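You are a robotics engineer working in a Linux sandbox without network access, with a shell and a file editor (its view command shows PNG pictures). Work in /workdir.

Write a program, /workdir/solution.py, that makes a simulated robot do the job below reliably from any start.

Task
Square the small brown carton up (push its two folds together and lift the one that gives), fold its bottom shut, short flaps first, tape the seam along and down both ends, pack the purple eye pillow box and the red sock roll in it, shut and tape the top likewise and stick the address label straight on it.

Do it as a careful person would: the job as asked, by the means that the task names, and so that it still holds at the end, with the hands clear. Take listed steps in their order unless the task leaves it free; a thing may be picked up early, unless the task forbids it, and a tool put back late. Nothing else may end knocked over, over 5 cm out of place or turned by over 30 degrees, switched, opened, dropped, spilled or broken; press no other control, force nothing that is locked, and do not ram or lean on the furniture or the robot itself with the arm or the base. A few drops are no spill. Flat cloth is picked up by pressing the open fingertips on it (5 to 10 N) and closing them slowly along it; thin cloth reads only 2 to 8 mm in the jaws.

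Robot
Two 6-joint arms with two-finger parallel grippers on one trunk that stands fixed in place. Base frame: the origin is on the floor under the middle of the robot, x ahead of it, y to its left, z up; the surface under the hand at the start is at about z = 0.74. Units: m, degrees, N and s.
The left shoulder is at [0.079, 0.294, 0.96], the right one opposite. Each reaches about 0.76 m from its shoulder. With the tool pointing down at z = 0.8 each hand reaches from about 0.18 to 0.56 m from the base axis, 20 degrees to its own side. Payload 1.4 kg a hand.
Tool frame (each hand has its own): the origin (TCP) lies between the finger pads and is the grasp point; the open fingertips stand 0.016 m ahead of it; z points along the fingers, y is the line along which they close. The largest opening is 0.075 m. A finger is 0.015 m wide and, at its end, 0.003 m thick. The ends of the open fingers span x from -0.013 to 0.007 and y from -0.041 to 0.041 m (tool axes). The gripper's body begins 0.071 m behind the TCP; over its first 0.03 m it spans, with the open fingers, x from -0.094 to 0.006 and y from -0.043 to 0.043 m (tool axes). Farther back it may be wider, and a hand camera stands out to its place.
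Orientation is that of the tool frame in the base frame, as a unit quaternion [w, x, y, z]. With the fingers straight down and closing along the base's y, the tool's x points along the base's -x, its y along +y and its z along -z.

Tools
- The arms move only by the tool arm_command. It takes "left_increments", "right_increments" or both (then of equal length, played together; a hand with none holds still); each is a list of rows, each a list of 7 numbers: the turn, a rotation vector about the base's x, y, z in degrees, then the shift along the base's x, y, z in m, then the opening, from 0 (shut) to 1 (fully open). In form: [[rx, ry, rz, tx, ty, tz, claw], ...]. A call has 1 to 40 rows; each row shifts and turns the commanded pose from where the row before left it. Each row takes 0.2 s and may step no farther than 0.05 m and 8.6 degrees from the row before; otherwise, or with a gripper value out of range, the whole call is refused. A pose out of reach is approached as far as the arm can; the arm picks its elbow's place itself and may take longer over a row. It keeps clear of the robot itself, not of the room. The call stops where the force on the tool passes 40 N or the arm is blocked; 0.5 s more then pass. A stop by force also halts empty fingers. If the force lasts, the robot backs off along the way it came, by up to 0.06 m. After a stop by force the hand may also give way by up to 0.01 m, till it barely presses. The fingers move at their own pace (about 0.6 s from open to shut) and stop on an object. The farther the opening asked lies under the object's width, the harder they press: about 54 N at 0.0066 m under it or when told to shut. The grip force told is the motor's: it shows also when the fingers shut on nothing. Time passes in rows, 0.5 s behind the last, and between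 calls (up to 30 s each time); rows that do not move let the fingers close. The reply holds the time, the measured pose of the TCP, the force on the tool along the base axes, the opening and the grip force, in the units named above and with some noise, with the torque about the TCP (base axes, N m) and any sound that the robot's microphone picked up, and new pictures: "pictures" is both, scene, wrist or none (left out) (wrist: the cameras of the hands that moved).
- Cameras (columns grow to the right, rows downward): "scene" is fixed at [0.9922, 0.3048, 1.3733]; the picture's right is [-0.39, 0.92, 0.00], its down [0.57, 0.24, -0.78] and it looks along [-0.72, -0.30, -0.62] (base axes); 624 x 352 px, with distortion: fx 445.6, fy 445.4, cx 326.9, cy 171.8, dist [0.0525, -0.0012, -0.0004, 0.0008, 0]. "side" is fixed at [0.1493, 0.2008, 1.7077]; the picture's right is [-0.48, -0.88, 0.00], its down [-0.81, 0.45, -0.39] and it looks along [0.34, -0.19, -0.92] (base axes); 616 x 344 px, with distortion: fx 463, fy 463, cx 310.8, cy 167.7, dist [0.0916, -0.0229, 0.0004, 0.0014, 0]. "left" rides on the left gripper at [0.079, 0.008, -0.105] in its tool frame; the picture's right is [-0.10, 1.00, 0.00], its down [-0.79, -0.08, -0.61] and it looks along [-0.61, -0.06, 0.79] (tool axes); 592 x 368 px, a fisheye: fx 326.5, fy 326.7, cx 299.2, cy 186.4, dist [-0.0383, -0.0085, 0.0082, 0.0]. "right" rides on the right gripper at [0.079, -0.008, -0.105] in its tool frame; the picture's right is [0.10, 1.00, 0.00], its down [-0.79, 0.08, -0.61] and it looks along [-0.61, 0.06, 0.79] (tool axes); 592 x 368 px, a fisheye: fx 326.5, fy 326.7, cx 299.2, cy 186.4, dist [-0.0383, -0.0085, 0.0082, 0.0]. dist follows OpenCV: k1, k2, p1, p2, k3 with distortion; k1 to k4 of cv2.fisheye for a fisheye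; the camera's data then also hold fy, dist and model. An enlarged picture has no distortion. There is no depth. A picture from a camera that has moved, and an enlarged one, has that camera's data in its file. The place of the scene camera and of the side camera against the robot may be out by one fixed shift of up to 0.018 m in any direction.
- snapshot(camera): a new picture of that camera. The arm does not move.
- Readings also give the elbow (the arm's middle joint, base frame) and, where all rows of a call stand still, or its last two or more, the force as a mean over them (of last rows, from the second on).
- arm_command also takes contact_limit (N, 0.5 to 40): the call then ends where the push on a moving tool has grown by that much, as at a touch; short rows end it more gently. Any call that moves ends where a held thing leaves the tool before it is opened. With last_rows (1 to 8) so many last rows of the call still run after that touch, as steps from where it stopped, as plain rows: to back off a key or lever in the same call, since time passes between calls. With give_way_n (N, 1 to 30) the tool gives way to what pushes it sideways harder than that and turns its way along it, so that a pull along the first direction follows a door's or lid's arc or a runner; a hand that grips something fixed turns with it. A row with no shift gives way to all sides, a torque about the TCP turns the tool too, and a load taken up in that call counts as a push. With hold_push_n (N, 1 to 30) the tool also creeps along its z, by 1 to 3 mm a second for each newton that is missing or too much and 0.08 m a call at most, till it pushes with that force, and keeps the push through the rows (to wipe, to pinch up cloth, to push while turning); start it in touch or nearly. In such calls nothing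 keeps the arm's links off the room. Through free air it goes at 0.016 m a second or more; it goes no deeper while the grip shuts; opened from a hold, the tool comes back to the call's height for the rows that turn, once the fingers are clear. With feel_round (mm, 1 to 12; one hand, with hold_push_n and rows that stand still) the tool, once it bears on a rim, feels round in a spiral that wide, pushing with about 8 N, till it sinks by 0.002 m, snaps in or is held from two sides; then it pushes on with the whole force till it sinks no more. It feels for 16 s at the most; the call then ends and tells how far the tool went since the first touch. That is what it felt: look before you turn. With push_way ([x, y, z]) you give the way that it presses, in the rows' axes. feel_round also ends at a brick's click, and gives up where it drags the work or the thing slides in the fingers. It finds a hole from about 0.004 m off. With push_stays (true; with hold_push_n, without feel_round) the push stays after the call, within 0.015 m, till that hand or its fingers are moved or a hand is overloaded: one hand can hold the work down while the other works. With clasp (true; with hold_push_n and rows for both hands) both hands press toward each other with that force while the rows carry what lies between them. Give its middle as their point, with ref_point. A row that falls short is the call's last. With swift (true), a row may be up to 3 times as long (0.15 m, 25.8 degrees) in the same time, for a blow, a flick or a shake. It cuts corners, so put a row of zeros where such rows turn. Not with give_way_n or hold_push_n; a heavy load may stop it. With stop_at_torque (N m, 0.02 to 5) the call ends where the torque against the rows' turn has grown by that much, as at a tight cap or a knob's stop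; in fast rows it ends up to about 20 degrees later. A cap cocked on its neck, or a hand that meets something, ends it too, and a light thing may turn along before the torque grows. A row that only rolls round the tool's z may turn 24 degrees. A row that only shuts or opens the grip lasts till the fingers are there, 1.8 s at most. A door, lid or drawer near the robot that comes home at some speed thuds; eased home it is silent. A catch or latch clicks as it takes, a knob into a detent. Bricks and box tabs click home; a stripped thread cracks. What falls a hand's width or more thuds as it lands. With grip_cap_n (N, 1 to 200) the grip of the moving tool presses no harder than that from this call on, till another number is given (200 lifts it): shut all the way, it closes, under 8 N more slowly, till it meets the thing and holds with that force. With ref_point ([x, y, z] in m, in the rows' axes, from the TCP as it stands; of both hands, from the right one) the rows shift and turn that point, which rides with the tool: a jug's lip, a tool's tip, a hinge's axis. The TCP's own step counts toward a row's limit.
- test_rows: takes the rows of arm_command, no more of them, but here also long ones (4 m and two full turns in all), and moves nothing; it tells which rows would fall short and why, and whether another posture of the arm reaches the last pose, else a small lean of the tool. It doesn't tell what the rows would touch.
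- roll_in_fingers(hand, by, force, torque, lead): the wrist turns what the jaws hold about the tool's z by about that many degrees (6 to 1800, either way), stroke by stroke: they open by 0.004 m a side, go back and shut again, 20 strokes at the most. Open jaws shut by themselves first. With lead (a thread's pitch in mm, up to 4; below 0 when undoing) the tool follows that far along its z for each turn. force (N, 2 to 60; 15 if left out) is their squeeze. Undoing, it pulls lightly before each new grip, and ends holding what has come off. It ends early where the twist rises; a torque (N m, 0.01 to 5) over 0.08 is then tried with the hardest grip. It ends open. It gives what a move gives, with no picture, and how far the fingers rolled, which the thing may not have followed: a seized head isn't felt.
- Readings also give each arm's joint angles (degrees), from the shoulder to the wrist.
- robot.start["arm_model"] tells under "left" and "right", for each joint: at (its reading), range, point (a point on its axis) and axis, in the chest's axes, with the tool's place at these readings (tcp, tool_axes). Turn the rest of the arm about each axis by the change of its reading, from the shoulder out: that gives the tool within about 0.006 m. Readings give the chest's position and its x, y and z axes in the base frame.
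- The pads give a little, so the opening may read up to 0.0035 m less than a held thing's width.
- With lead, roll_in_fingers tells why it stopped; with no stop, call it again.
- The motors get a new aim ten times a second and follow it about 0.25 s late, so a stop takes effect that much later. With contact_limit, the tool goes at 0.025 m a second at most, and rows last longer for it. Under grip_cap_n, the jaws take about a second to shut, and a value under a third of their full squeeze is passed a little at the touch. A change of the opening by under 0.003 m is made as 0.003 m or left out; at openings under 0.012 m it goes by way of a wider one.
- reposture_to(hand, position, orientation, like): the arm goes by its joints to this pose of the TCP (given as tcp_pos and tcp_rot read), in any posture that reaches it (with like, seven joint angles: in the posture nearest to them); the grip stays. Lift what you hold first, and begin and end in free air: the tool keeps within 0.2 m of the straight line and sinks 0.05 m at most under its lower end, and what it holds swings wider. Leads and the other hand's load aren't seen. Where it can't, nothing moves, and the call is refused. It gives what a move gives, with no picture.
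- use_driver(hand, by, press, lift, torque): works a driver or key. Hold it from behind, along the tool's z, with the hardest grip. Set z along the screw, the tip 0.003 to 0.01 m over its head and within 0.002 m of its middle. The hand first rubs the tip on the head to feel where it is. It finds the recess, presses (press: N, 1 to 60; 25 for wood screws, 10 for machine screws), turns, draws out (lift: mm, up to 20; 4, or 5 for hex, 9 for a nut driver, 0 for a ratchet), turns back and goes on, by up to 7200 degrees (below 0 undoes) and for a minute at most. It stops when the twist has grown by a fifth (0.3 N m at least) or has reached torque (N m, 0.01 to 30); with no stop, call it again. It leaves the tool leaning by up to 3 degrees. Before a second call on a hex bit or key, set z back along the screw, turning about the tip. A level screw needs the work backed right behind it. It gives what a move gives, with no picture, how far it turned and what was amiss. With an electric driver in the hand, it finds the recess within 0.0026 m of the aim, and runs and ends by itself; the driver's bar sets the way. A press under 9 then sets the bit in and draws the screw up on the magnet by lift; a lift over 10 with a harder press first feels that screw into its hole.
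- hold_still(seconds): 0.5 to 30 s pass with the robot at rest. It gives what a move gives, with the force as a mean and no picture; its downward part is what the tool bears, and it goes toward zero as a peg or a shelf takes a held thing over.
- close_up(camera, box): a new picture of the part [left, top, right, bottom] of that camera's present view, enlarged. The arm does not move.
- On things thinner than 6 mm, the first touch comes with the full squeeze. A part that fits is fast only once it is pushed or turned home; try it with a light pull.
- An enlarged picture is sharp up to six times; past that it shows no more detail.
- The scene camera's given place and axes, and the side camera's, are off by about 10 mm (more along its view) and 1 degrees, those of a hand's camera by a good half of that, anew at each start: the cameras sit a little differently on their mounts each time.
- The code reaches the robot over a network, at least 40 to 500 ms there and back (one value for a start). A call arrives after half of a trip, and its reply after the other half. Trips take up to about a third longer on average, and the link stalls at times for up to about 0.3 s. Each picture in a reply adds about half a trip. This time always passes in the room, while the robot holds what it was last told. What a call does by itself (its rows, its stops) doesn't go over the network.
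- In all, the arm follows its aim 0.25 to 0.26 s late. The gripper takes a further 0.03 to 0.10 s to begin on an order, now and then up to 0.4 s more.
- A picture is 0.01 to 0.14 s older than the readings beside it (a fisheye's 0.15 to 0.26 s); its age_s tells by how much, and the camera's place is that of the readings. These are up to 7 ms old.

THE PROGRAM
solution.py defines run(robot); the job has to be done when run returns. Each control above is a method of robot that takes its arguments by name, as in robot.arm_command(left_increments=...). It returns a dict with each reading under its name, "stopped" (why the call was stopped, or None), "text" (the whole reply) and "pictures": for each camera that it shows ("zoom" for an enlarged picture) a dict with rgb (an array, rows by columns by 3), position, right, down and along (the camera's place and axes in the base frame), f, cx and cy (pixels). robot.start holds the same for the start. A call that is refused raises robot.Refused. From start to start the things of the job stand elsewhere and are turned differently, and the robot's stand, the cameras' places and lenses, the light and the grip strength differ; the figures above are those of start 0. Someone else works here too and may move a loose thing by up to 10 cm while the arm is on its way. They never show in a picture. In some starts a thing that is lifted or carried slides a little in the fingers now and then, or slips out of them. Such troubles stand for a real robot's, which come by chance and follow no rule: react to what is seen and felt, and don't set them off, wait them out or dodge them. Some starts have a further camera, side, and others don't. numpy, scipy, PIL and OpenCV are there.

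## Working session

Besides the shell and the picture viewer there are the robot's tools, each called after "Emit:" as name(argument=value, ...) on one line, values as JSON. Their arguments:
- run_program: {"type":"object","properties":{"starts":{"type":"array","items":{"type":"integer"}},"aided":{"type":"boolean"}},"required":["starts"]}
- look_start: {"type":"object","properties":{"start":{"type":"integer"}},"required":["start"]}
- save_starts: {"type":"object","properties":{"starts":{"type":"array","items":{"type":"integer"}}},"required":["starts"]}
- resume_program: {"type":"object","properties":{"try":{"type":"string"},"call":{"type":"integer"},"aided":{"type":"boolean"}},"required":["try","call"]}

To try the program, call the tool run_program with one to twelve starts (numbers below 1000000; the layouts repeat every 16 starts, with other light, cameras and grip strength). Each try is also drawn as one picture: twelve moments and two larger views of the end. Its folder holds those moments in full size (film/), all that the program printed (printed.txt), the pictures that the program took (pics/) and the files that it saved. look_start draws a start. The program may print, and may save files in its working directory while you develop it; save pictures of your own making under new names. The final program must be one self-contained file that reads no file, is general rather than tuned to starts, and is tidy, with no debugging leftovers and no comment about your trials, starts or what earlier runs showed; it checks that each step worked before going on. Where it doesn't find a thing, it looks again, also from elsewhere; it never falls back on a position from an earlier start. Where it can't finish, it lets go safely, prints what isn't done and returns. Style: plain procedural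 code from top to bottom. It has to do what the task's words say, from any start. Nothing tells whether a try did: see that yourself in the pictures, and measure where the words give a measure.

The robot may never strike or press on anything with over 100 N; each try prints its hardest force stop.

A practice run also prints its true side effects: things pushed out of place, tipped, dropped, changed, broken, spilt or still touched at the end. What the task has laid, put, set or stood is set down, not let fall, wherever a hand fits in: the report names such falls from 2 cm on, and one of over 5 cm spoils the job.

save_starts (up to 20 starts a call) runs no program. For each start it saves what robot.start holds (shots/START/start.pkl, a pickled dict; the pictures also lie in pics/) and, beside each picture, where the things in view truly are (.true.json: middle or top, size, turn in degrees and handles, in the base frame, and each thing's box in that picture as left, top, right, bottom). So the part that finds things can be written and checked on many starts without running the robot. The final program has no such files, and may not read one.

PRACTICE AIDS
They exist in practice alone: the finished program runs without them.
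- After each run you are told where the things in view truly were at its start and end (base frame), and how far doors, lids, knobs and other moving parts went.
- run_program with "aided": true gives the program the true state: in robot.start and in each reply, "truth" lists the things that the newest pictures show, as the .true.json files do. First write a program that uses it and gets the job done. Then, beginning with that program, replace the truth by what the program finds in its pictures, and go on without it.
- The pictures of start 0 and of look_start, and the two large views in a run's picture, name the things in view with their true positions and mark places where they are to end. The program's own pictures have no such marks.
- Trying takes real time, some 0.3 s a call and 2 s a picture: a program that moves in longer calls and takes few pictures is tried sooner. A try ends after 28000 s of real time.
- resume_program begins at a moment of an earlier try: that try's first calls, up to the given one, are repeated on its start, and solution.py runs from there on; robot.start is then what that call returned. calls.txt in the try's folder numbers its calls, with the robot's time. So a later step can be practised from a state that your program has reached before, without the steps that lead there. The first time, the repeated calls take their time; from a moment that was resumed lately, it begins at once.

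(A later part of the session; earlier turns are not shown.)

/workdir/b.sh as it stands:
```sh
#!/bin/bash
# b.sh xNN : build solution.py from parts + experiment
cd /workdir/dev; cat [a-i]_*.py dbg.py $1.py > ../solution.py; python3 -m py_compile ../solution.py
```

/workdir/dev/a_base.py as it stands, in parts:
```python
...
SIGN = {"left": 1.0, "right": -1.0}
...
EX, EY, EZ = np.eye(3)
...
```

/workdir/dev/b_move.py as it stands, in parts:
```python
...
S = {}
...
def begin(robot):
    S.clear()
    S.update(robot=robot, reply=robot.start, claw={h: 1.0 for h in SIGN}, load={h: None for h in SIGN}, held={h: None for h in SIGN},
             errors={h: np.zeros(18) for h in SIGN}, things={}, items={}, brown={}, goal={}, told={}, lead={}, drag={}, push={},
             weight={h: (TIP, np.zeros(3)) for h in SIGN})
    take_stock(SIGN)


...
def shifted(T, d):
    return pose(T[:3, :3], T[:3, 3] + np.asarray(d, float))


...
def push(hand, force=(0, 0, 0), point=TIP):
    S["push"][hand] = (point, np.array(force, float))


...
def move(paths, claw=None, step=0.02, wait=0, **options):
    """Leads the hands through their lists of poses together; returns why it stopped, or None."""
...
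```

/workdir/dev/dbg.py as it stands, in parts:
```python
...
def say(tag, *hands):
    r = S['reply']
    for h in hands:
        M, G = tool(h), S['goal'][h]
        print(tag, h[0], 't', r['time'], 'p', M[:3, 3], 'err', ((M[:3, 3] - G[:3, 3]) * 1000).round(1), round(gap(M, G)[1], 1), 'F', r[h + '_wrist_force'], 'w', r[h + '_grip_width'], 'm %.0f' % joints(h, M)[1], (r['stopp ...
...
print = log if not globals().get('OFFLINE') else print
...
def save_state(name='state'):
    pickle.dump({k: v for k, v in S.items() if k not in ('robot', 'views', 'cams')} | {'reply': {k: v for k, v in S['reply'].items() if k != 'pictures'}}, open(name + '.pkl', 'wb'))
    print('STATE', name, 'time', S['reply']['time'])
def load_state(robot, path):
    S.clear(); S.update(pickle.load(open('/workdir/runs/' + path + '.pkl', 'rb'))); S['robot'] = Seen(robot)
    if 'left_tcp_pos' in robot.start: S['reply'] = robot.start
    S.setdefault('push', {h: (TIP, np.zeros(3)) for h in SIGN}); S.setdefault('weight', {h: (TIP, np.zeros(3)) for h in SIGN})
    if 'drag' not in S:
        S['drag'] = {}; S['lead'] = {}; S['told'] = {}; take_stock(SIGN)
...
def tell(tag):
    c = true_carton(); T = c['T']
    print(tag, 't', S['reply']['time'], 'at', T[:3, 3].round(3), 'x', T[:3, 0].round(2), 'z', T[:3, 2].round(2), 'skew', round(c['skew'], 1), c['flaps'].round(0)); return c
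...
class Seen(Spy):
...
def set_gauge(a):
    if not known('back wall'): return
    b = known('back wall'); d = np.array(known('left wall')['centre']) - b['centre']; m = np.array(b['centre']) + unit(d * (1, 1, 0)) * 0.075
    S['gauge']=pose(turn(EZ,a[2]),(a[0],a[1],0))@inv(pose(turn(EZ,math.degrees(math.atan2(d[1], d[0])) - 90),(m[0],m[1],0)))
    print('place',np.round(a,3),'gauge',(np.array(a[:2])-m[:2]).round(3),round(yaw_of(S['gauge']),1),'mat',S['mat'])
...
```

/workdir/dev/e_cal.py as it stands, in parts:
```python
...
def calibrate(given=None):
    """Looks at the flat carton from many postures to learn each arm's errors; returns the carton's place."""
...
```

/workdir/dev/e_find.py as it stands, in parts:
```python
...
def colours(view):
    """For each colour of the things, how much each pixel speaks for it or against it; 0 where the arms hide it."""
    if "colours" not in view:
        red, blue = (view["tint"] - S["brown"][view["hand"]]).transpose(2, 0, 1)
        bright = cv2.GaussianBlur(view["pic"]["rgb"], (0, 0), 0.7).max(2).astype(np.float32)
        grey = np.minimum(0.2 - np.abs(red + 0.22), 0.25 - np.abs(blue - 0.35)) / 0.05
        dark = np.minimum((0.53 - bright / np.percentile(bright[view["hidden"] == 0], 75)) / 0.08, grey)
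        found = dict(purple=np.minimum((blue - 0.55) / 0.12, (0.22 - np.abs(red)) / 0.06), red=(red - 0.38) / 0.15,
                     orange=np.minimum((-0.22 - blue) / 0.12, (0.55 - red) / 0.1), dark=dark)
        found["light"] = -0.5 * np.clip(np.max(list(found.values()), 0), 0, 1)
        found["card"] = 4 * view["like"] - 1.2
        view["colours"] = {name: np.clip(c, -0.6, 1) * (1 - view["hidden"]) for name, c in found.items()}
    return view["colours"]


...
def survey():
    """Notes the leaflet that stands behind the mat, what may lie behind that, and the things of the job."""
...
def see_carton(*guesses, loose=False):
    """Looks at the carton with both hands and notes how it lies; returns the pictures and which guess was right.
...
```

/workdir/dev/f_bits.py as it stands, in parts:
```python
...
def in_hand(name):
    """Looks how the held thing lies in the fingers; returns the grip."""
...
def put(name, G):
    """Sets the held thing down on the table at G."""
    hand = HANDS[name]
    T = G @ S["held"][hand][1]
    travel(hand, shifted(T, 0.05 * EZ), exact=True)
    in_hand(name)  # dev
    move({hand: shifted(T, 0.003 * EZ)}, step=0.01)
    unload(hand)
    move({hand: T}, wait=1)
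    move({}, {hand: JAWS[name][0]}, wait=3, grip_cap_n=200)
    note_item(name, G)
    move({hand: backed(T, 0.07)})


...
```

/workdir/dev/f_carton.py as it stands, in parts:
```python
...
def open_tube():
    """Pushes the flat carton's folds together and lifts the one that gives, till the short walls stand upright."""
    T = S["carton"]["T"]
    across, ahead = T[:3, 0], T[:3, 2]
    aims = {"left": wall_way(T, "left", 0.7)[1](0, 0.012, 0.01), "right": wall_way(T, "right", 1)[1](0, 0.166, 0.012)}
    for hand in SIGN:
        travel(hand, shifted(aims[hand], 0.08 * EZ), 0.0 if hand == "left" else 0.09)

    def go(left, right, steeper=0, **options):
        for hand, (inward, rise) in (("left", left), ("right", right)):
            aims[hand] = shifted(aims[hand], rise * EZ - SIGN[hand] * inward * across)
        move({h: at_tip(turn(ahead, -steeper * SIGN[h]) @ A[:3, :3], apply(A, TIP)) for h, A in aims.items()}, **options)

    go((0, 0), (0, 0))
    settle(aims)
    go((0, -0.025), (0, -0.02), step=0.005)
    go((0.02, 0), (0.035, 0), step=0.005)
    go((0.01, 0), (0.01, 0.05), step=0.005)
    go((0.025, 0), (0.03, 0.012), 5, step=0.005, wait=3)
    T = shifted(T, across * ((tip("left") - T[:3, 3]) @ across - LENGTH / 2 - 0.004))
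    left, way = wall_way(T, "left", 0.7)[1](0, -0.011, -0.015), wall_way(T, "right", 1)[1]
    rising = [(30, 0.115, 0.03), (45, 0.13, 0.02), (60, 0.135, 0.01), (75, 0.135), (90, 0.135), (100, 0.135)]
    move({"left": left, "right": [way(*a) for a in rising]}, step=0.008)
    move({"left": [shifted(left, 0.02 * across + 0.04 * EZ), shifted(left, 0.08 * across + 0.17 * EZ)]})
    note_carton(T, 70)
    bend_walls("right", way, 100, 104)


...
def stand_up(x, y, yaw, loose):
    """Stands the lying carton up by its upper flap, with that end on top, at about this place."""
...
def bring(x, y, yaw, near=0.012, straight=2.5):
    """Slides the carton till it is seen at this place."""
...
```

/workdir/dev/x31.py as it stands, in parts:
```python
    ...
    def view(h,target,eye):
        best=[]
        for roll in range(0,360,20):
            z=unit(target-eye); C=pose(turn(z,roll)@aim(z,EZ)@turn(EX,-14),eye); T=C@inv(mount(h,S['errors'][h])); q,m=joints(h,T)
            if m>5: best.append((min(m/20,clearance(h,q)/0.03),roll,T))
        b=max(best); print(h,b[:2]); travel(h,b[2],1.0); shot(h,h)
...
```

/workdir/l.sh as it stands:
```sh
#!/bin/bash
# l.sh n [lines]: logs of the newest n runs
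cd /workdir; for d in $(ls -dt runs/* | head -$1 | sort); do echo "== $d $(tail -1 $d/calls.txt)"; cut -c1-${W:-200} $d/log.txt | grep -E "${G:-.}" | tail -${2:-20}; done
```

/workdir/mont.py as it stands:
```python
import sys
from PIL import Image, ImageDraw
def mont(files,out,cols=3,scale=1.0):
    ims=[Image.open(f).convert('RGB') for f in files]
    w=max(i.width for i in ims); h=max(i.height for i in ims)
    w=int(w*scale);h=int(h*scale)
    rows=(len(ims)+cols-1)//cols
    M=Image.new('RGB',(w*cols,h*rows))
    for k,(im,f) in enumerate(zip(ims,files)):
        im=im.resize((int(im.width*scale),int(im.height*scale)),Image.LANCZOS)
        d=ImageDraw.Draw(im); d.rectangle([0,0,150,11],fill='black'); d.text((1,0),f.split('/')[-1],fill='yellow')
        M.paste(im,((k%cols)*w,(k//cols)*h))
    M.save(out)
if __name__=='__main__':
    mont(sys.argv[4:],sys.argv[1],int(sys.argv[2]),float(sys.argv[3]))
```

```bash
cd /workdir && cat > dev/x45.py <<'E'
def stage(name, f):
    t=time.time(); f(); print('==',name,'t',round(S['reply']['time']),'real',round(time.time()-t),'call',S['robot'].n); save_state(name)
def run(robot):
    begin(Seen(robot))
    try:
        set_gauge(calibrate()); survey()
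        stage('planned',plan_bench); print(S['places'])
        stage('cleared',clear_bench)
        stage('flat',lambda:(see_carton(),bring(*S['places']['flat'])))
        stage('square',square_up)
        stage('stood',lambda:stand_up(*S['places']['bottom'],loose=True))
    except Trouble as e:
        print('TROUBLE',e)
E
sed -i "s/^    print('STATE', name.*$//" dev/dbg.py
sed -i "s/    if 'drag' not in S:/    S.setdefault('held', {h: None for h in SIGN})\n    if 'drag' not in S:/" dev/dbg.py
./b.sh x45; sed -n 215,266p dev/e_cal.py
```

```text
def rest_pose(hand):
    return links(hand, vec(-25, -25, 125, 55, 90, 0))[-1]


def calibrate(given=None):
    """Looks at the flat carton from many postures to learn each arm's errors; returns the carton's place."""
    S["things"]["leaflet"] = [(pose(turn(EY, 18), (0.645, 0.02, 0.87)), vec(0.04, 0.35, 0.15))]
    S["things"]["clutter"] = [(pose(np.eye(3), (0.5, 0, TABLE)), vec(0.3, 0.8, 0.08))]
    views = []
    for hand, q in (("left", (25, -20, 110, 70, 95, 25)), ("right", (25, -20, 110, 70, 95, 25))):
        travel(hand, links(hand, vec(*q))[-1], 1.0)
    views = [look(hand) for hand in SIGN]
    place = find_flat_carton(views)
    if place is None:
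        raise Trouble("the flat carton is not to be seen")
    place, doubt = np.array(place), (0.03, 0.03, 5)
    if given is not None:
        place, doubt = np.array(given), (0.0003, 0.0003, 0.3)
    chance, tips = np.random.default_rng(1), {}

    def measure(view, reaches):
        carton = flat_pose(*place)
        view["C"] = true_links(view["hand"], view["q"])[-1] @ mount(view["hand"], S["errors"][view["hand"]])
        seen = camera_on(view, carton_slabs(carton, 2, [0] * 8), reaches)
        view["against"] = seen and (inv(carton) @ seen[0], seen[1])

    for view in views:
        measure(view, (48, 36, 24, 16, 10, 6, 4, 3))
    for hand in SIGN:
        travel(OTHER[hand], rest_pose(OTHER[hand]))
        for k, q in enumerate(viewpoints(hand, vec(*place[:2], TABLE), 7, chance)):
            if k in (0, 2, 4):
                place = solve_errors(views, tips, place, doubt)
            travel(hand, true_links(hand, q)[-1])
            views.append(look(hand))
            measure(views[-1], (40, 28, 16, 10, 6, 4, 3))
        own = [v for v in views if v["hand"] == hand]
        tips[hand] = own[0]["pic"], see_fingertips(hand, own)
    place = solve_errors(views, tips, place, doubt)
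    for view in views:
        measure(view, (10, 6, 4, 3))
    place = solve_errors(views, tips, place, doubt)
    S["views"] = views
    for view in views:
        view["C"] = true_links(view["hand"], view["q"])[-1] @ mount(view["hand"], S["errors"][view["hand"]])
    S["mat"] = find_mat(views)
    note_carton(flat_pose(*place), 2, np.zeros(8))
    if min(sum(bool(v["against"]) for v in views if v["hand"] == h) for h in SIGN) < 5:
        raise Trouble("the hands' cameras do not show the carton well enough")
    return place
```

Emit:
run_program(starts=[32,33,34,35], aided=true)

```text
start 32: the program ran to its end; ended at 159 s after 88 calls; force stops 1, the hardest at 43 N; side effects: none; picture: runs/074_start32/film.png
truly, at the start (base frame, m): small brown carton middle [0.44, 0.015, 0.742], turned -90.0 degrees; purple eye pillow box middle [0.338, 0.28, 0.758], turned -84.0 degrees; small brown carton inside top [0.395, 0.015, 0.818], turned -90.0 degrees; red sock roll middle [0.37, -0.32, 0.76], turned -86.0 degrees; address label middle [0.52, 0.305, 0.815], turned -90.0 degrees; small brown carton back bottom flap middle [0.351, -0.135, 0.751], turned to 0.0 degrees (shut 90.0, open 0.0); small brown carton back wall middle [0.44, -0.135, 0.751], turned to 178.0 degrees (shut 90.0, open 0.0); small brown carton front bottom flap middle [0.351, 0.015, 0.742], turned to 0.0 degrees (shut 90.0, open 0.0); small brown carton left bottom flap middle [0.355, 0.05, 0.748], turned to 0.0 degrees (shut 90.0, open 0.0); small brown carton left wall middle [0.44, 0.05, 0.748], turned to 2.0 degrees (shut 90.0, open 0.0); small brown carton back top flap middle [0.529, -0.135, 0.751], turned to 0.0 degrees (shut 90.0, open 0.0); small brown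 carton front top flap middle [0.529, 0.015, 0.742], turned to 0.0 degrees (shut 90.0, open 0.0); small brown carton left top flap middle [0.525, 0.05, 0.748], turned to 0.0 degrees (shut 90.0, open 0.0); label feeder middle [0.546, 0.305, 0.777], turned -90.0 degrees; red tape gun middle [0.458, -0.448, 0.769], turned 5.0 degrees; carton leaflet middle [0.724, 0.02, 0.873], turned -90.0 degrees
truly, at the end (base frame, m): small brown carton middle [0.414, 0.019, 0.742], turned -67.0 degrees; purple eye pillow box middle [0.338, 0.28, 0.758], turned -84.0 degrees; small brown carton inside top [0.373, 0.002, 0.818], turned -67.0 degrees; red sock roll middle [0.37, -0.32, 0.76], turned -86.0 degrees; address label middle [0.52, 0.305, 0.815], turned -90.0 degrees; small brown carton right wall middle [0.485, -0.152, 0.744], turned to 2.0 degrees (shut 90.0, open 0.0); small brown carton left wall middle [0.4, 0.051, 0.748], turned to 2.0 degrees (shut 90.0, open 0.0); small brown carton left bottom flap middle [0.322, 0.019, 0.748], turned to -0.1 degrees (shut 90.0, open 0.0); small brown carton right bottom flap middle [0.407, -0.185, 0.745], turned to 0.3 degrees (shut 90.0, open 0.0); small brown carton back wall middle [0.472, -0.12, 0.751], turned to 178.0 degrees (shut 90.0, open 0.0); small brown carton right top flap middle [0.563, -0.119, 0.744], turned to -0.0 degrees (shut 90.0, open 0.0); small brown carton left top flap middle [0.479, 0.084, 0.748], turned to 0.0 degrees (shut 90.0, open 0.0); small brown carton back bottom flap middle [0.39, -0.154, 0.751], turned to 0.1 degrees (shut 90.0, open 0.0); small brown carton front bottom flap middle [0.332, -0.015, 0.742], turned to 0.6 degrees (shut 90.0, open 0.0); small brown carton back top flap middle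 [0.554, -0.085, 0.752], turned to -1.1 degrees (shut 90.0, open 0.0); small brown carton front top flap middle [0.496, 0.053, 0.742], turned to 0.2 degrees (shut 90.0, open 0.0)
truly, parts that move: small brown carton back bottom flap turns from 90 (shut) to 0 (open) degrees: 0 at the start, 0 to 0.1 on the way, 0.1 at the end; small brown carton back wall turns from 90 (shut) to 0 (open) degrees: 178 at the start, 178 to 178 on the way, 178 at the end; small brown carton front bottom flap turns from 90 (shut) to 0 (open) degrees: 0 at the start, 0 to 0.6 on the way, 0.6 at the end; small brown carton left bottom flap turns from 90 (shut) to 0 (open) degrees: 0 at the start, -0.1 to 0 on the way, -0.1 at the end; small brown carton left wall turns from 90 (shut) to 0 (open) degrees: 2 at the start, 2 to 2 on the way, 2 at the end; small brown carton back top flap turns from 90 (shut) to 0 (open) degrees: 0 at the start, -1.1 to 0 on the way, -1.1 at the end; small brown carton front top flap turns from 90 (shut) to 0 (open) degrees: 0 at the start, 0 to 0.2 on the way, 0.2 at the end; small brown carton left top flap turns from 90 (shut) to 0 (open) degrees: 0 at the start, 0 to 0 on the way, 0 at the end

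start 33: the program crashed; ended at 138 s after 65 calls; force stops 0; side effects: none; picture: runs/074_start33/film.png
truly, at the start (base frame, m): small brown carton middle [0.478, -0.006, 0.742], turned -100.0 degrees; purple eye pillow box middle [0.428, 0.217, 0.758], turned 174.0 degrees; small brown carton inside top [0.434, 0.002, 0.818], turned -100.0 degrees; red sock roll middle [0.425, -0.303, 0.76], turned -84.0 degrees; address label middle [0.576, 0.331, 0.815], turned -94.0 degrees; small brown carton back bottom flap middle [0.364, -0.138, 0.751], turned to 0.0 degrees (shut 90.0, open 0.0); small brown carton right bottom flap middle [0.362, -0.173, 0.744], turned to -0.0 degrees (shut 90.0, open 0.0); small brown carton front bottom flap middle [0.391, 0.01, 0.742], turned to 0.0 degrees (shut 90.0, open 0.0); small brown carton back wall middle [0.452, -0.154, 0.751], turned to 178.0 degrees (shut 90.0, open 0.0); small brown carton left bottom flap middle [0.401, 0.043, 0.748], turned to 0.0 degrees (shut 90.0, open 0.0); small brown carton left wall middle [0.484, 0.028, 0.748], turned to 2.0 degrees (shut 90.0, open 0.0); small brown carton back top flap middle [0.539, -0.169, 0.751], turned to 0.0 degrees (shut 90.0, open 0.0); small brown carton front top flap middle [0.566, -0.022, 0.742], turned to 0.0 degrees (shut 90.0, open 0.0); small brown carton left top flap middle [0.568, 0.013, 0.748], turned to 0.0 degrees (shut 90.0, open 0.0); label feeder middle [0.602, 0.329, 0.777], turned -94.0 degrees
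truly, at the end (base frame, m): small brown carton middle [0.478, -0.006, 0.742], turned -100.0 degrees; purple eye pillow box middle [0.428, 0.217, 0.758], turned 174.0 degrees; small brown carton inside top [0.434, 0.002, 0.818], turned -100.0 degrees; red sock roll middle [0.425, -0.303, 0.76], turned -84.0 degrees; address label middle [0.576, 0.331, 0.815], turned -94.0 degrees; small brown carton right wall middle [0.445, -0.188, 0.744], turned to 2.0 degrees (shut 90.0, open 0.0); small brown carton right bottom flap middle [0.362, -0.173, 0.744], turned to -0.0 degrees (shut 90.0, open 0.0); small brown carton back wall middle [0.452, -0.154, 0.751], turned to 178.0 degrees (shut 90.0, open 0.0); small brown carton right top flap middle [0.529, -0.203, 0.744], turned to -0.0 degrees (shut 90.0, open 0.0); small brown carton back bottom flap middle [0.364, -0.138, 0.751], turned to 0.0 degrees (shut 90.0, open 0.0); red tape gun middle [0.521, -0.471, 0.769], turned 50.0 degrees; small brown carton back top flap middle [0.539, -0.169, 0.751], turned to 0.0 degrees (shut 90.0, open 0.0); label feeder middle [0.602, 0.329, 0.777], turned -94.0 degrees; small brown carton left bottom flap middle [0.401, 0.043, 0.748], turned to 0.0 degrees (shut 90.0, open 0.0); small brown carton front bottom flap middle [0.391, 0.01, 0.742], turned to 0.0 degrees (shut 90.0, open 0.0); small brown carton front top flap middle [0.566, -0.022, 0.742], turned to 0.0 degrees (shut 90.0, open 0.0)
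truly, parts that move: small brown carton back bottom flap turns from 90 (shut) to 0 (open) degrees: 0 at the start, 0 to 0 on the way, 0 at the end; small brown carton right bottom flap turns from 90 (shut) to 0 (open) degrees: -0 at the start, -0 to -0 on the way, -0 at the end; small brown carton front bottom flap turns from 90 (shut) to 0 (open) degrees: 0 at the start, 0 to 0 on the way, 0 at the end; small brown carton back wall turns from 90 (shut) to 0 (open) degrees: 178 at the start, 178 to 178 on the way, 178 at the end; small brown carton left bottom flap turns from 90 (shut) to 0 (open) degrees: 0 at the start, 0 to 0 on the way, 0 at the end; small brown carton left wall turns from 90 (shut) to 0 (open) degrees: 2 at the start, 2 to 2 on the way, 2 at the end; small brown carton back top flap turns from 90 (shut) to 0 (open) degrees: 0 at the start, 0 to 0 on the way, 0 at the end; small brown carton front top flap turns from 90 (shut) to 0 (open) degrees: 0 at the start, 0 to 0 on the way, 0 at the end
Traceback (most recent call last):
  File "solution.py", line 2234, in run
    stage('cleared',clear_bench)
    ~~~~~^^^^^^^^^^^^^^^^^^^^^^^
  File "solution.py", line 2228, in stage
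    t=time.time(); f(); print('==',name,'t',round(S['reply']['time']),'real',round(time.time()-t),'call',S['robot'].n); save_state(name)
                   ~^^
  File "solution.py", line 2033, in clear_bench
    carry(name, free_spot(name, room_needed()))
    ~~~~~^^^^^^^^^^^^^^^^^^^^^^^^^^^^^^^^^^^^^^
  File "solution.py", line 1256, in carry
    take(name, lambda: best_grip(name, [S["items"][name], G]))
    ~~~~^^^^^^^^^^^^^^^^^^^^^^^^^^^^^^^^^^^^^^^^^^^^^^^^^^^^^^
  File "solution.py", line 1181, in take
    if not unmoved(name, look(hand)):
           ~~~~~~~^^^^^^^^^^^^^^^^^^
  File "solution.py", line 1166, in unmoved
    best, x = climb(worth, np.zeros(3), (0.012, 0.012, 8), 3)
              ~~~~~^^^^^^^^^^^^^^^^^^^^^^^^^^^^^^^^^^^^^^^^^^
  File "solution.py", line 971, in climb
    x, best = np.array(x, float), worth(x)
                                  ~~~~~^^^
  File "solution.py", line 1165, in worth
    return likeness([view], SHAPES[name], S["items"][name] @ pose(turn(EZ, x[2]), (x[0], x[1], 0)))[0]
           ~~~~~~~~^^^^^^^^^^^^^^^^^^^^^^^^^^^^^^^^^^^^^^^^^^^^^^^^^^^^^^^^^^^^^^^^^^^^^^^^^^^^^^^^
  File "solution.py", line 957, in likeness
    total[0] += colours(view)[colour][window][within == k].sum()
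                ~~~~~~~~~~~~~^^^^^^^^
KeyError: 'wool'

start 34: the program crashed; ended at 130 s after 69 calls; force stops 0; side effects: none; picture: runs/074_start34/film.png
truly, at the start (base frame, m): small brown carton middle [0.379, 0.129, 0.742], turned -89.0 degrees; purple eye pillow box middle [0.356, 0.342, 0.758], turned 92.0 degrees; small brown carton inside top [0.334, 0.128, 0.818], turned -89.0 degrees; red sock roll middle [0.371, -0.178, 0.76], turned -87.0 degrees; address label middle [0.499, 0.44, 0.815], turned -105.0 degrees; small brown carton back bottom flap middle [0.292, -0.022, 0.751], turned to 0.0 degrees (shut 90.0, open 0.0); small brown carton back wall middle [0.381, -0.021, 0.751], turned to 178.0 degrees (shut 90.0, open 0.0); small brown carton left bottom flap middle [0.294, 0.163, 0.748], turned to 0.0 degrees (shut 90.0, open 0.0); small brown carton front bottom flap middle [0.29, 0.128, 0.742], turned to 0.0 degrees (shut 90.0, open 0.0); small brown carton right wall middle [0.381, -0.056, 0.744], turned to 2.0 degrees (shut 90.0, open 0.0); small brown carton left wall middle [0.379, 0.164, 0.748], turned to 2.0 degrees (shut 90.0, open 0.0); label feeder middle [0.525, 0.433, 0.777], turned -105.0 degrees; small brown carton left top flap middle [0.464, 0.165, 0.748], turned to 0.0 degrees (shut 90.0, open 0.0); small brown carton back top flap middle [0.47, -0.02, 0.751], turned to 0.0 degrees (shut 90.0, open 0.0); small brown carton front top flap middle [0.468, 0.13, 0.742], turned to 0.0 degrees (shut 90.0, open 0.0)
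truly, at the end (base frame, m): small brown carton middle [0.379, 0.129, 0.742], turned -89.0 degrees; purple eye pillow box middle [0.356, 0.342, 0.758], turned 92.0 degrees; small brown carton inside top [0.334, 0.128, 0.818], turned -89.0 degrees; red sock roll middle [0.371, -0.178, 0.76], turned -87.0 degrees; address label middle [0.499, 0.44, 0.815], turned -105.0 degrees; small brown carton right wall middle [0.381, -0.056, 0.744], turned to 2.0 degrees (shut 90.0, open 0.0); small brown carton right bottom flap middle [0.296, -0.057, 0.744], turned to -0.0 degrees (shut 90.0, open 0.0); small brown carton back wall middle [0.381, -0.021, 0.751], turned to 178.0 degrees (shut 90.0, open 0.0); small brown carton back bottom flap middle [0.292, -0.022, 0.751], turned to 0.0 degrees (shut 90.0, open 0.0); small brown carton right top flap middle [0.466, -0.055, 0.744], turned to -0.0 degrees (shut 90.0, open 0.0); label feeder middle [0.525, 0.433, 0.777], turned -105.0 degrees; small brown carton back top flap middle [0.47, -0.02, 0.751], turned to 0.0 degrees (shut 90.0, open 0.0); small brown carton front bottom flap middle [0.29, 0.128, 0.742], turned to 0.0 degrees (shut 90.0, open 0.0); small brown carton left wall middle [0.379, 0.164, 0.748], turned to 2.0 degrees (shut 90.0, open 0.0); small brown carton left top flap middle [0.464, 0.165, 0.748], turned to 0.0 degrees (shut 90.0, open 0.0); red tape gun middle [0.521, -0.475, 0.769], turned 50.0 degrees
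truly, parts that move: small brown carton back bottom flap turns from 90 (shut) to 0 (open) degrees: 0 at the start, 0 to 0 on the way, 0 at the end; small brown carton back wall turns from 90 (shut) to 0 (open) degrees: 178 at the start, 178 to 178 on the way, 178 at the end; small brown carton left bottom flap turns from 90 (shut) to 0 (open) degrees: 0 at the start, 0 to 0 on the way, 0 at the end; small brown carton front bottom flap turns from 90 (shut) to 0 (open) degrees: 0 at the start, 0 to 0 on the way, 0 at the end; small brown carton right wall turns from 90 (shut) to 0 (open) degrees: 2 at the start, 2 to 2 on the way, 2 at the end; small brown carton left wall turns from 90 (shut) to 0 (open) degrees: 2 at the start, 2 to 2 on the way, 2 at the end; small brown carton left top flap turns from 90 (shut) to 0 (open) degrees: 0 at the start, 0 to 0 on the way, 0 at the end; small brown carton back top flap turns from 90 (shut) to 0 (open) degrees: 0 at the start, 0 to 0 on the way, 0 at the end
Traceback (most recent call last):
  File "solution.py", line 2234, in run
    stage('cleared',clear_bench)
    ~~~~~^^^^^^^^^^^^^^^^^^^^^^^
  File "solution.py", line 2228, in stage
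    t=time.time(); f(); print('==',name,'t',round(S['reply']['time']),'real',round(time.time()-t),'call',S['robot'].n); save_state(name)
                   ~^^
  File "solution.py", line 2033, in clear_bench
    carry(name, free_spot(name, room_needed()))
    ~~~~~^^^^^^^^^^^^^^^^^^^^^^^^^^^^^^^^^^^^^^
  File "solution.py", line 1256, in carry
    take(name, lambda: best_grip(name, [S["items"][name], G]))
    ~~~~^^^^^^^^^^^^^^^^^^^^^^^^^^^^^^^^^^^^^^^^^^^^^^^^^^^^^^
  File "solution.py", line 1181, in take
    if not unmoved(name, look(hand)):
           ~~~~~~~^^^^^^^^^^^^^^^^^^
  File "solution.py", line 1166, in unmoved
    best, x = climb(worth, np.zeros(3), (0.012, 0.012, 8), 3)
              ~~~~~^^^^^^^^^^^^^^^^^^^^^^^^^^^^^^^^^^^^^^^^^^
  File "solution.py", line 971, in climb
    x, best = np.array(x, float), worth(x)
                                  ~~~~~^^^
  File "solution.py", line 1165, in worth
    return likeness([view], SHAPES[name], S["items"][name] @ pose(turn(EZ, x[2]), (x[0], x[1], 0)))[0]
           ~~~~~~~~^^^^^^^^^^^^^^^^^^^^^^^^^^^^^^^^^^^^^^^^^^^^^^^^^^^^^^^^^^^^^^^^^^^^^^^^^^^^^^^^
  File "solution.py", line 957, in likeness
    total[0] += colours(view)[colour][window][within == k].sum()
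                ~~~~~~~~~~~~~^^^^^^^^
KeyError: 'wool'

start 35: the program crashed; ended at 145 s after 64 calls; force stops 0; side effects: none; picture: runs/074_start35/film.png
truly, at the start (base frame, m): purple eye pillow box middle [0.367, 0.347, 0.758], turned -47.0 degrees; small brown carton inside top [0.387, 0.155, 0.818], turned -114.0 degrees; red sock roll middle [0.464, -0.202, 0.76], turned -94.0 degrees; address label middle [0.542, 0.448, 0.815], turned -113.0 degrees; small brown carton back bottom flap middle [0.285, 0.036, 0.751], turned to 0.0 degrees (shut 90.0, open 0.0); small brown carton back wall middle [0.367, 0.0, 0.751], turned to 178.0 degrees (shut 90.0, open 0.0); small brown carton left bottom flap middle [0.364, 0.203, 0.748], turned to 0.0 degrees (shut 90.0, open 0.0); small brown carton front bottom flap middle [0.346, 0.173, 0.742], turned to 0.0 degrees (shut 90.0, open 0.0); small brown carton back top flap middle [0.448, -0.036, 0.751], turned to 0.0 degrees (shut 90.0, open 0.0); small brown carton left wall middle [0.442, 0.169, 0.748], turned to 2.0 degrees (shut 90.0, open 0.0); small brown carton left top flap middle [0.519, 0.134, 0.748], turned to 0.0 degrees (shut 90.0, open 0.0); small brown carton front top flap middle [0.509, 0.101, 0.742], turned to 0.0 degrees (shut 90.0, open 0.0); label feeder middle [0.566, 0.438, 0.777], turned -113.0 degrees
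truly, at the end (base frame, m): small brown carton middle [0.428, 0.137, 0.742], turned -114.0 degrees; purple eye pillow box middle [0.367, 0.347, 0.758], turned -47.0 degrees; small brown carton inside top [0.387, 0.155, 0.818], turned -114.0 degrees; red sock roll middle [0.464, -0.202, 0.76], turned -94.0 degrees; address label middle [0.542, 0.448, 0.815], turned -113.0 degrees; small brown carton right top flap middle [0.43, -0.067, 0.744], turned to -0.0 degrees (shut 90.0, open 0.0); small brown carton back top flap middle [0.448, -0.036, 0.751], turned to 0.0 degrees (shut 90.0, open 0.0); small brown carton right wall middle [0.352, -0.033, 0.744], turned to 2.0 degrees (shut 90.0, open 0.0); small brown carton back wall middle [0.367, 0.0, 0.751], turned to 178.0 degrees (shut 90.0, open 0.0); red tape gun middle [0.485, -0.472, 0.769], turned 50.0 degrees; label feeder middle [0.566, 0.438, 0.777], turned -113.0 degrees; small brown carton left bottom flap middle [0.364, 0.203, 0.748], turned to 0.0 degrees (shut 90.0, open 0.0); small brown carton back bottom flap middle [0.285, 0.036, 0.751], turned to 0.0 degrees (shut 90.0, open 0.0); small brown carton left wall middle [0.442, 0.169, 0.748], turned to 2.0 degrees (shut 90.0, open 0.0); small brown carton front bottom flap middle [0.346, 0.173, 0.742], turned to 0.0 degrees (shut 90.0, open 0.0); small brown carton front top flap middle [0.509, 0.101, 0.742], turned to 0.0 degrees (shut 90.0, open 0.0)
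truly, parts that move: small brown carton back bottom flap turns from 90 (shut) to 0 (open) degrees: 0 at the start, 0 to 0 on the way, 0 at the end; small brown carton back wall turns from 90 (shut) to 0 (open) degrees: 178 at the start, 178 to 178 on the way, 178 at the end; small brown carton left bottom flap turns from 90 (shut) to 0 (open) degrees: 0 at the start, 0 to 0 on the way, 0 at the end; small brown carton front bottom flap turns from 90 (shut) to 0 (open) degrees: 0 at the start, 0 to 0 on the way, 0 at the end; small brown carton back top flap turns from 90 (shut) to 0 (open) degrees: 0 at the start, 0 to 0 on the way, 0 at the end; small brown carton left wall turns from 90 (shut) to 0 (open) degrees: 2 at the start, 2 to 2 on the way, 2 at the end; small brown carton left top flap turns from 90 (shut) to 0 (open) degrees: 0 at the start, 0 to 0 on the way, 0 at the end; small brown carton front top flap turns from 90 (shut) to 0 (open) degrees: 0 at the start, 0 to 0 on the way, 0 at the end
Traceback (most recent call last):
  File "solution.py", line 2234, in run
    stage('cleared',clear_bench)
    ~~~~~^^^^^^^^^^^^^^^^^^^^^^^
  File "solution.py", line 2228, in stage
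    t=time.time(); f(); print('==',name,'t',round(S['reply']['time']),'real',round(time.time()-t),'call',S['robot'].n); save_state(name)
                   ~^^
  File "solution.py", line 2033, in clear_bench
    carry(name, free_spot(name, room_needed()))
    ~~~~~^^^^^^^^^^^^^^^^^^^^^^^^^^^^^^^^^^^^^^
  File "solution.py", line 1256, in carry
    take(name, lambda: best_grip(name, [S["items"][name], G]))
    ~~~~^^^^^^^^^^^^^^^^^^^^^^^^^^^^^^^^^^^^^^^^^^^^^^^^^^^^^^
  File "solution.py", line 1181, in take
    if not unmoved(name, look(hand)):
           ~~~~~~~^^^^^^^^^^^^^^^^^^
  File "solution.py", line 1166, in unmoved
    best, x = climb(worth, np.zeros(3), (0.012, 0.012, 8), 3)
              ~~~~~^^^^^^^^^^^^^^^^^^^^^^^^^^^^^^^^^^^^^^^^^^
  File "solution.py", line 971, in climb
    x, best = np.array(x, float), worth(x)
                                  ~~~~~^^^
  File "solution.py", line 1165, in worth
    return likeness([view], SHAPES[name], S["items"][name] @ pose(turn(EZ, x[2]), (x[0], x[1], 0)))[0]
           ~~~~~~~~^^^^^^^^^^^^^^^^^^^^^^^^^^^^^^^^^^^^^^^^^^^^^^^^^^^^^^^^^^^^^^^^^^^^^^^^^^^^^^^^
  File "solution.py", line 957, in likeness
    total[0] += colours(view)[colour][window][within == k].sum()
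                ~~~~~~~~~~~~~^^^^^^^^
KeyError: 'wool'
```

```bash
cd /workdir && python3 - <<'E'
import re
p='dev/e_find.py'; s=open(p).read()
s=s.replace('''        found["card"] = 4 * view["like"] - 1.2\n''','''        found.update(card=4 * view["like"] - 1.2, wool=found["red"])\n''')
open(p,'w').write(s)
p='dev/dbg.py'; s=open(p).read()
s+='''
import traceback
def stage(name, f):
    t=time.time(); f(); print('==',name,'t',round(S['reply']['time']),'real',round(time.time()-t),'call',S['robot'].n+S.get('n0',0)); save_state(name)
def guarded(f):
    def run(robot):
        try: f(robot)
        except Trouble as e: print('TROUBLE',e,[(x.name,x.lineno) for x in traceback.extract_tb(e.__traceback__)][2:]); save_state('trouble')
        except Exception as e: print('CRASH',repr(e),[(x.name,x.line) for x in traceback.extract_tb(e.__traceback__)][-2:])
    return run
'''
open(p,'w').write(s)
E
W=260 ./l.sh 4 30 | head -60
```

```text
== runs/074_start32 88 159.2 s arm_command
place [ 0.437 -0.062 -0.008] gauge [-0.003 -0.002] -0.0 mat [ 0.44 -0.06]
bench 0.4 [ 0.435 -0.05  20.   ] False
== planned t 90 real 3 call 42
{'bottom': (0.425, -0.125, 42), 'rolling': (0.425, -0.03, 0), 'packing': (0.425, 0.01, 42), 'top': (0.425, -0.125, 36.5), 'flat': (np.float64(0.43500000000000005), -0.05, 20)}
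  spot gun 0.74 (array([ 0.46, -0.47]), 50)
gun [ 0.453 -0.447] 6 0.63/0.96 off [-1  3  0] 0.6 tilt 0
  hover gun [-3.  0.  0.] 0.63 0.63
took gun 1.03 r t 103.4 p [ 0.4018 -0.4693  0.7614] err [ 1.9 -0.5 -0.6] 0.3 F [-0.8, -0.4, 1.7] w 0.0218 m 59 
  in hand gun [22. -5. 15.] True 0.68/0.54
== cleared t 114 real 27 call 57
1 see t 121 mid [ 0.432 -0.061  0.746] hd -0.8 sk 2.0 sh 0.89 0.96/0.90 d [-4  1] -0.8 | off [-4  1  0] 0.8 sk 2 [0 0 0 0 0 0 0 0]
  slide left 0.72
  slide right 0.72
2 see t 143 mid [ 0.432 -0.049  0.746] hd 21.5 sk 2.0 sh 0.81 0.97/0.87 d [-29   6] 22.3 | off [-3  2  0] 0.6 sk 2 [0 0 0 0 0 0 0 0]
== flat t 143 real 29 call 79
  ! 88 159.2 stopped in row 4 (left hand): the force on the tool passed its limit at 43 N (the readings are from after the stop); the commanded pose is now the measured one
TROUBLE a move was stopped: stopped in row 4 (left hand): the force on the tool passed its limit at 43 N (the readings are from after the stop); the
== runs/074_start33 65 137.5 s snapshot
place [  0.475  -0.081 -10.358] gauge [ 0.01  -0.001] -0.4 mat [ 0.504 -0.06 ]
bench 0.4 [ 0.479 -0.05  20.   ] False
== planned t 99 real 1 call 43
{'bottom': (0.425, -0.125, 42), 'rolling': (0.425, -0.03, 0), 'packing': (0.425, 0.01, 42), 'top': (0.425, -0.125, 36.5), 'flat': (np.float64(0.479), -0.05, 20)}
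  spot gun 0.69 (array([ 0.535, -0.47 ]), 50)
gun [ 0.64  -0.449] 6 0.70/0.92 off [6 3 0] 1.4 tilt 0
  hover gun [9. 0. 0.] 0.43 0.45
took gun 1.00 r t 116.2 p [ 0.5872 -0.4721  0.7616] err [ 0.2 -0.4 -0.4] 0.3 F [-2.0, 0.1, 1.5] w 0.0218 m 56 
  in hand gun [ 8.  0. 12.] True 0.63/0.59
  spot sock 0.31 (array([ 0.435, -0.32 ]), 7)
sock [ 0.433 -0.302] 6 0.59/1.00 off [-1  2  0] 0.4 tilt 0
== runs/074_start34 69 129.6 s snapshot
place [0.382 0.059 1.317] gauge [0.002 0.005] 0.7 mat [0.448 0.092]
bench 0.4 [ 0.423 -0.05  20.   ] False
== planned t 90 real 1 call 42
{'bottom': (0.425, -0.125, 42), 'rolling': (0.425, -0.03, 0), 'packing': (0.425, 0.01, 42), 'top': (0.425, -0.125, 36.5), 'flat': (np.float64(0.42300000000000004), -0.05, 20)}
  spot gun 0.65 (array([ 0.535, -0.47 ]), 50)
gun [ 0.577 -0.297] 6 0.65/0.95 off [3 1 0] -0.3 tilt 0
  hover gun [9. 0. 0.] 0.39 0.4
took gun 0.86 r t 104.0 p [ 0.5238 -0.3197  0.761 ] err [ 0.1  0.3 -1. ] 0.3 F [-1.4, -0.9, 1.7] w 0.0218 m 66 
  in hand gun [ 6. -7.  3.] True 0.66/0.62
  spot sock 0.33 (array([ 0.385, -0.32 ]), 3)
sock [ 0.374 -0.172] 4 0.55/1.00 off [-2  1  0] 0.1 tilt 0
== runs/074_start35 64 144.4 s snapshot
place [  0.392   0.071 -23.543] gauge [-0.005  0.003] 0.4 mat [0.44  0.044]
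bench 0.4 [ 0.415 -0.05  10.   ] False
== planned t 107 real 1 call 43
{'bottom': (0.425, -0.125, 42), 'rolling': (0.425, -0.03, 0), 'packing': (0.425, 0.01, 42), 'top': (0.425, -0.125, 36.5), 'flat': (np.float64(0.41500000000000004), -0.05, 10)}
  spot gun 0.69 (array([ 0.485, -0.47 ]), 50)
gun [ 0.49  -0.372] 4 0.65/0.97 off [-2 -1  0] -0.9 tilt 0
  hover gun [ 0. -3.  0.] 0.53 0.57
took gun 1.03 r t 121.4 p [ 0.4378 -0.3924  0.7619] err [ 1.8  0.3 -0.1] 0.4 F [-3.7, 1.1, 0.4] w 0.0217 m 62 
  in hand gun [19.  -1.  14.2] True 0.74/0.56
  spot sock 0.7 (array([ 0.335, -0.32 ]), -4)
sock [ 0.458 -0.2  ] -7 0.55/1.00 off [-3 -2  0] -3.5 tilt 0
```

```bash
cd /workdir && tail -10 runs/074_start32/calls.txt; ls runs/074_start32/film runs/074_start32/pics | head -30; python3 mont.py /tmp/a.png 2 1 $(ls runs/074_start32/film/* | sort -V | tail -2)
```

```text
79 143.1 s snapshot
80 146.2 s arm_command
81 148.3 s arm_command
82 149.7 s arm_command
83 150.5 s arm_command
84 151.3 s arm_command
85 153.0 s arm_command
86 155.0 s arm_command
87 157.9 s arm_command
88 159.2 s arm_command
runs/074_start32/film:
00_0s.png
01_12s.png
02_25s.png
03_40s.png
04_55s.png
05_72s.png
06_88s.png
07_101s.png
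08_114s.png
09_128s.png
10_143s.png
11_159s.png

runs/074_start32/pics:
000_left.json
000_left.png
000_right.json
000_right.png
000_scene.json
000_scene.png
000_side.json
000_side.png
003_left.json
003_left.png
004_right.json
004_right.png
009_left.json
009_left.png
011_left.json
```

View /tmp/a.png

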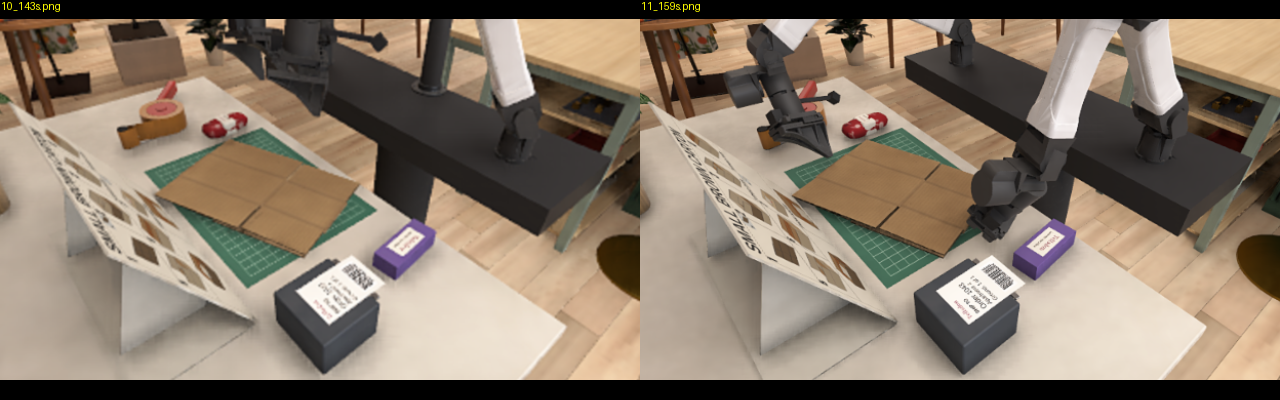

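```bash
cd /workdir && python3 - <<'E'
p='dev/f_carton.py'; s=open(p).read()
s=s.replace('''    go((0, -0.025), (0, -0.02), step=0.005)
    go((0.02, 0), (0.035, 0), step=0.005)
    go((0.01, 0), (0.01, 0.05), step=0.005)
''','''    push("left", -6 * EZ)
    push("right", -3 * EZ)
    go((0, -0.014), (0, -0.015), step=0.005)
    say("down", *SIGN)  # dev
    go((0.02, 0), (0.035, 0), step=0.005)
    say("in", *SIGN); tell("in")  # dev
    push("right")
    go((0.01, 0), (0.01, 0.045), step=0.005)
''')
s=s.replace("(0, -0.011, -0.015), wall_way","(0, -0.011, -0.004), wall_way")
s=s.replace('''step=0.008)
    move({"left": [shifted(left''','''step=0.008)
    say("up", *SIGN); tell("up")  # dev
    push("left")
    move({"left": [shifted(left''')
open(p,'w').write(s)
p='dev/f_bits.py'; s=open(p).read()
s=s.replace("    in_hand(name)  # dev\n","")
open(p,'w').write(s)
E
cat > dev/x45.py <<'E'
@guarded
def run(robot):
    begin(Seen(robot))
    set_gauge(calibrate()); survey()
    stage('planned',plan_bench)
    stage('cleared',clear_bench)
    stage('flat',lambda:(see_carton(),bring(*S['places']['flat'])))
    stage('square',square_up)
    stage('stood',lambda:stand_up(*S['places']['bottom'],loose=True))
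E
cat > dev/x46.py <<'E'
@guarded
def run(robot):
    load_state(robot,'074_start32/flat'); S['n0']=79
    stage('square',square_up)
    stage('stood',lambda:stand_up(*S['places']['bottom'],loose=True))
E
./b.sh x46
```

```text
(no output)
```

Emit:
resume_program(try="074_start32", call=79, aided=true)

```text
start 32: the program ran to its end; ended at 160 s after 12 calls; force stops 1, the hardest at 44 N; side effects: none; picture: runs/075_start32/film.png
truly, at the start (base frame, m): small brown carton middle [0.44, 0.015, 0.742], turned -90.0 degrees; purple eye pillow box middle [0.338, 0.28, 0.758], turned -84.0 degrees; small brown carton inside top [0.395, 0.015, 0.818], turned -90.0 degrees; red sock roll middle [0.37, -0.32, 0.76], turned -86.0 degrees; address label middle [0.52, 0.305, 0.815], turned -90.0 degrees; small brown carton back bottom flap middle [0.351, -0.135, 0.751], turned to 0.0 degrees (shut 90.0, open 0.0); small brown carton back wall middle [0.44, -0.135, 0.751], turned to 178.0 degrees (shut 90.0, open 0.0); small brown carton front bottom flap middle [0.351, 0.015, 0.742], turned to 0.0 degrees (shut 90.0, open 0.0); small brown carton left bottom flap middle [0.355, 0.05, 0.748], turned to 0.0 degrees (shut 90.0, open 0.0); small brown carton left wall middle [0.44, 0.05, 0.748], turned to 2.0 degrees (shut 90.0, open 0.0); small brown carton back top flap middle [0.529, -0.135, 0.751], turned to 0.0 degrees (shut 90.0, open 0.0); small brown carton front top flap middle [0.529, 0.015, 0.742], turned to 0.0 degrees (shut 90.0, open 0.0); small brown carton left top flap middle [0.525, 0.05, 0.748], turned to 0.0 degrees (shut 90.0, open 0.0); label feeder middle [0.546, 0.305, 0.777], turned -90.0 degrees; red tape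 gun middle [0.458, -0.448, 0.769], turned 5.0 degrees; carton leaflet middle [0.724, 0.02, 0.873], turned -90.0 degrees
truly, at the end (base frame, m): purple eye pillow box middle [0.338, 0.28, 0.758], turned -84.0 degrees; small brown carton inside top [0.368, 0.013, 0.818], turned -68.0 degrees; red sock roll middle [0.37, -0.32, 0.76], turned -86.0 degrees; address label middle [0.52, 0.305, 0.815], turned -90.0 degrees; small brown carton left wall middle [0.397, 0.062, 0.748], turned to 2.0 degrees (shut 90.0, open 0.0); small brown carton right wall middle [0.478, -0.143, 0.744], turned to 2.0 degrees (shut 90.0, open 0.0); small brown carton left bottom flap middle [0.318, 0.031, 0.748], turned to 0.0 degrees (shut 90.0, open 0.0); small brown carton right bottom flap middle [0.399, -0.174, 0.744], turned to -0.0 degrees (shut 90.0, open 0.0); small brown carton back wall middle [0.465, -0.11, 0.751], turned to 178.0 degrees (shut 90.0, open 0.0); small brown carton right top flap middle [0.557, -0.112, 0.744], turned to -0.0 degrees (shut 90.0, open 0.0); small brown carton left top flap middle [0.476, 0.093, 0.748], turned to 0.1 degrees (shut 90.0, open 0.0); small brown carton back bottom flap middle [0.382, -0.143, 0.751], turned to 0.1 degrees (shut 90.0, open 0.0); small brown carton front bottom flap middle [0.327, -0.004, 0.742], turned to 0.4 degrees (shut 90.0, open 0.0); small brown carton back top flap middle [0.547, -0.077, 0.751], turned to 0.2 degrees (shut 90.0, open 0.0); small brown carton front top flap middle [0.492, 0.062, 0.742], turned to 0.1 degrees (shut 90.0, open 0.0); red tape gun middle [0.464, -0.472, 0.769], turned 50.0 degrees
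truly, parts that move: small brown carton back bottom flap turns from 90 (shut) to 0 (open) degrees: 0 at the start, 0 to 0.1 on the way, 0.1 at the end; small brown carton back wall turns from 90 (shut) to 0 (open) degrees: 178 at the start, 178 to 178 on the way, 178 at the end; small brown carton front bottom flap turns from 90 (shut) to 0 (open) degrees: 0 at the start, 0 to 0.4 on the way, 0.4 at the end; small brown carton left bottom flap turns from 90 (shut) to 0 (open) degrees: 0 at the start, 0 to 0 on the way, 0 at the end; small brown carton left wall turns from 90 (shut) to 0 (open) degrees: 2 at the start, 2 to 2 on the way, 2 at the end; small brown carton back top flap turns from 90 (shut) to 0 (open) degrees: 0 at the start, 0 to 0.2 on the way, 0.2 at the end; small brown carton front top flap turns from 90 (shut) to 0 (open) degrees: 0 at the start, 0 to 0.1 on the way, 0.1 at the end; small brown carton left top flap turns from 90 (shut) to 0 (open) degrees: 0 at the start, 0 to 0.1 on the way, 0.1 at the end
```

```bash
cd /workdir && W=220 ./l.sh 1 30
```

```text
== runs/075_start32 91 159.5 s arm_command
down l t 153.2 p [0.3505 0.1445 0.7492] err [-1.6  5.3  0.5] 2.0 F [-1.7, 2.7, 11.3] w 0.0 m 42 
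down r t 153.2 p [ 0.504  -0.2488  0.7531] err [ 2.6 -1.4  5.1] 1.1 F [-9.9, 0.8, 7.6] w 0.0056 m 23 
in l t 155.2 p [0.3509 0.1422 0.7495] err [-8.5 21.7  0.8] 4.3 F [-7.6, 13.6, 19.3] w 0.0 m 43 
in r t 155.2 p [ 0.5026 -0.234   0.7544] err [ 14.1 -19.1   6.4] 4.0 F [7.5, -7.0, 4.1] w 0.0056 m 34 
in t 155.2 at [0.411 0.021 0.819] x [-0.37  0.93 -0.  ] z [ 0.93  0.37 -0.  ] skew 2.0 [0. 0. 0. 0. 0. 0. 0. 0.]
  ! 12 159.5 stopped in row 4 (left hand): the force on the tool passed its limit at 44 N (the readings are from after the stop); the commanded pose is now the measured one
TROUBLE a move was stopped: stopped in row 4 (left hand): the force on the tool passed its limit at 44 N (the readings are from after the stop); the [('stage', 2236), ('square_up', 1334), ('open_tube', 1307), ('go', 1295
```

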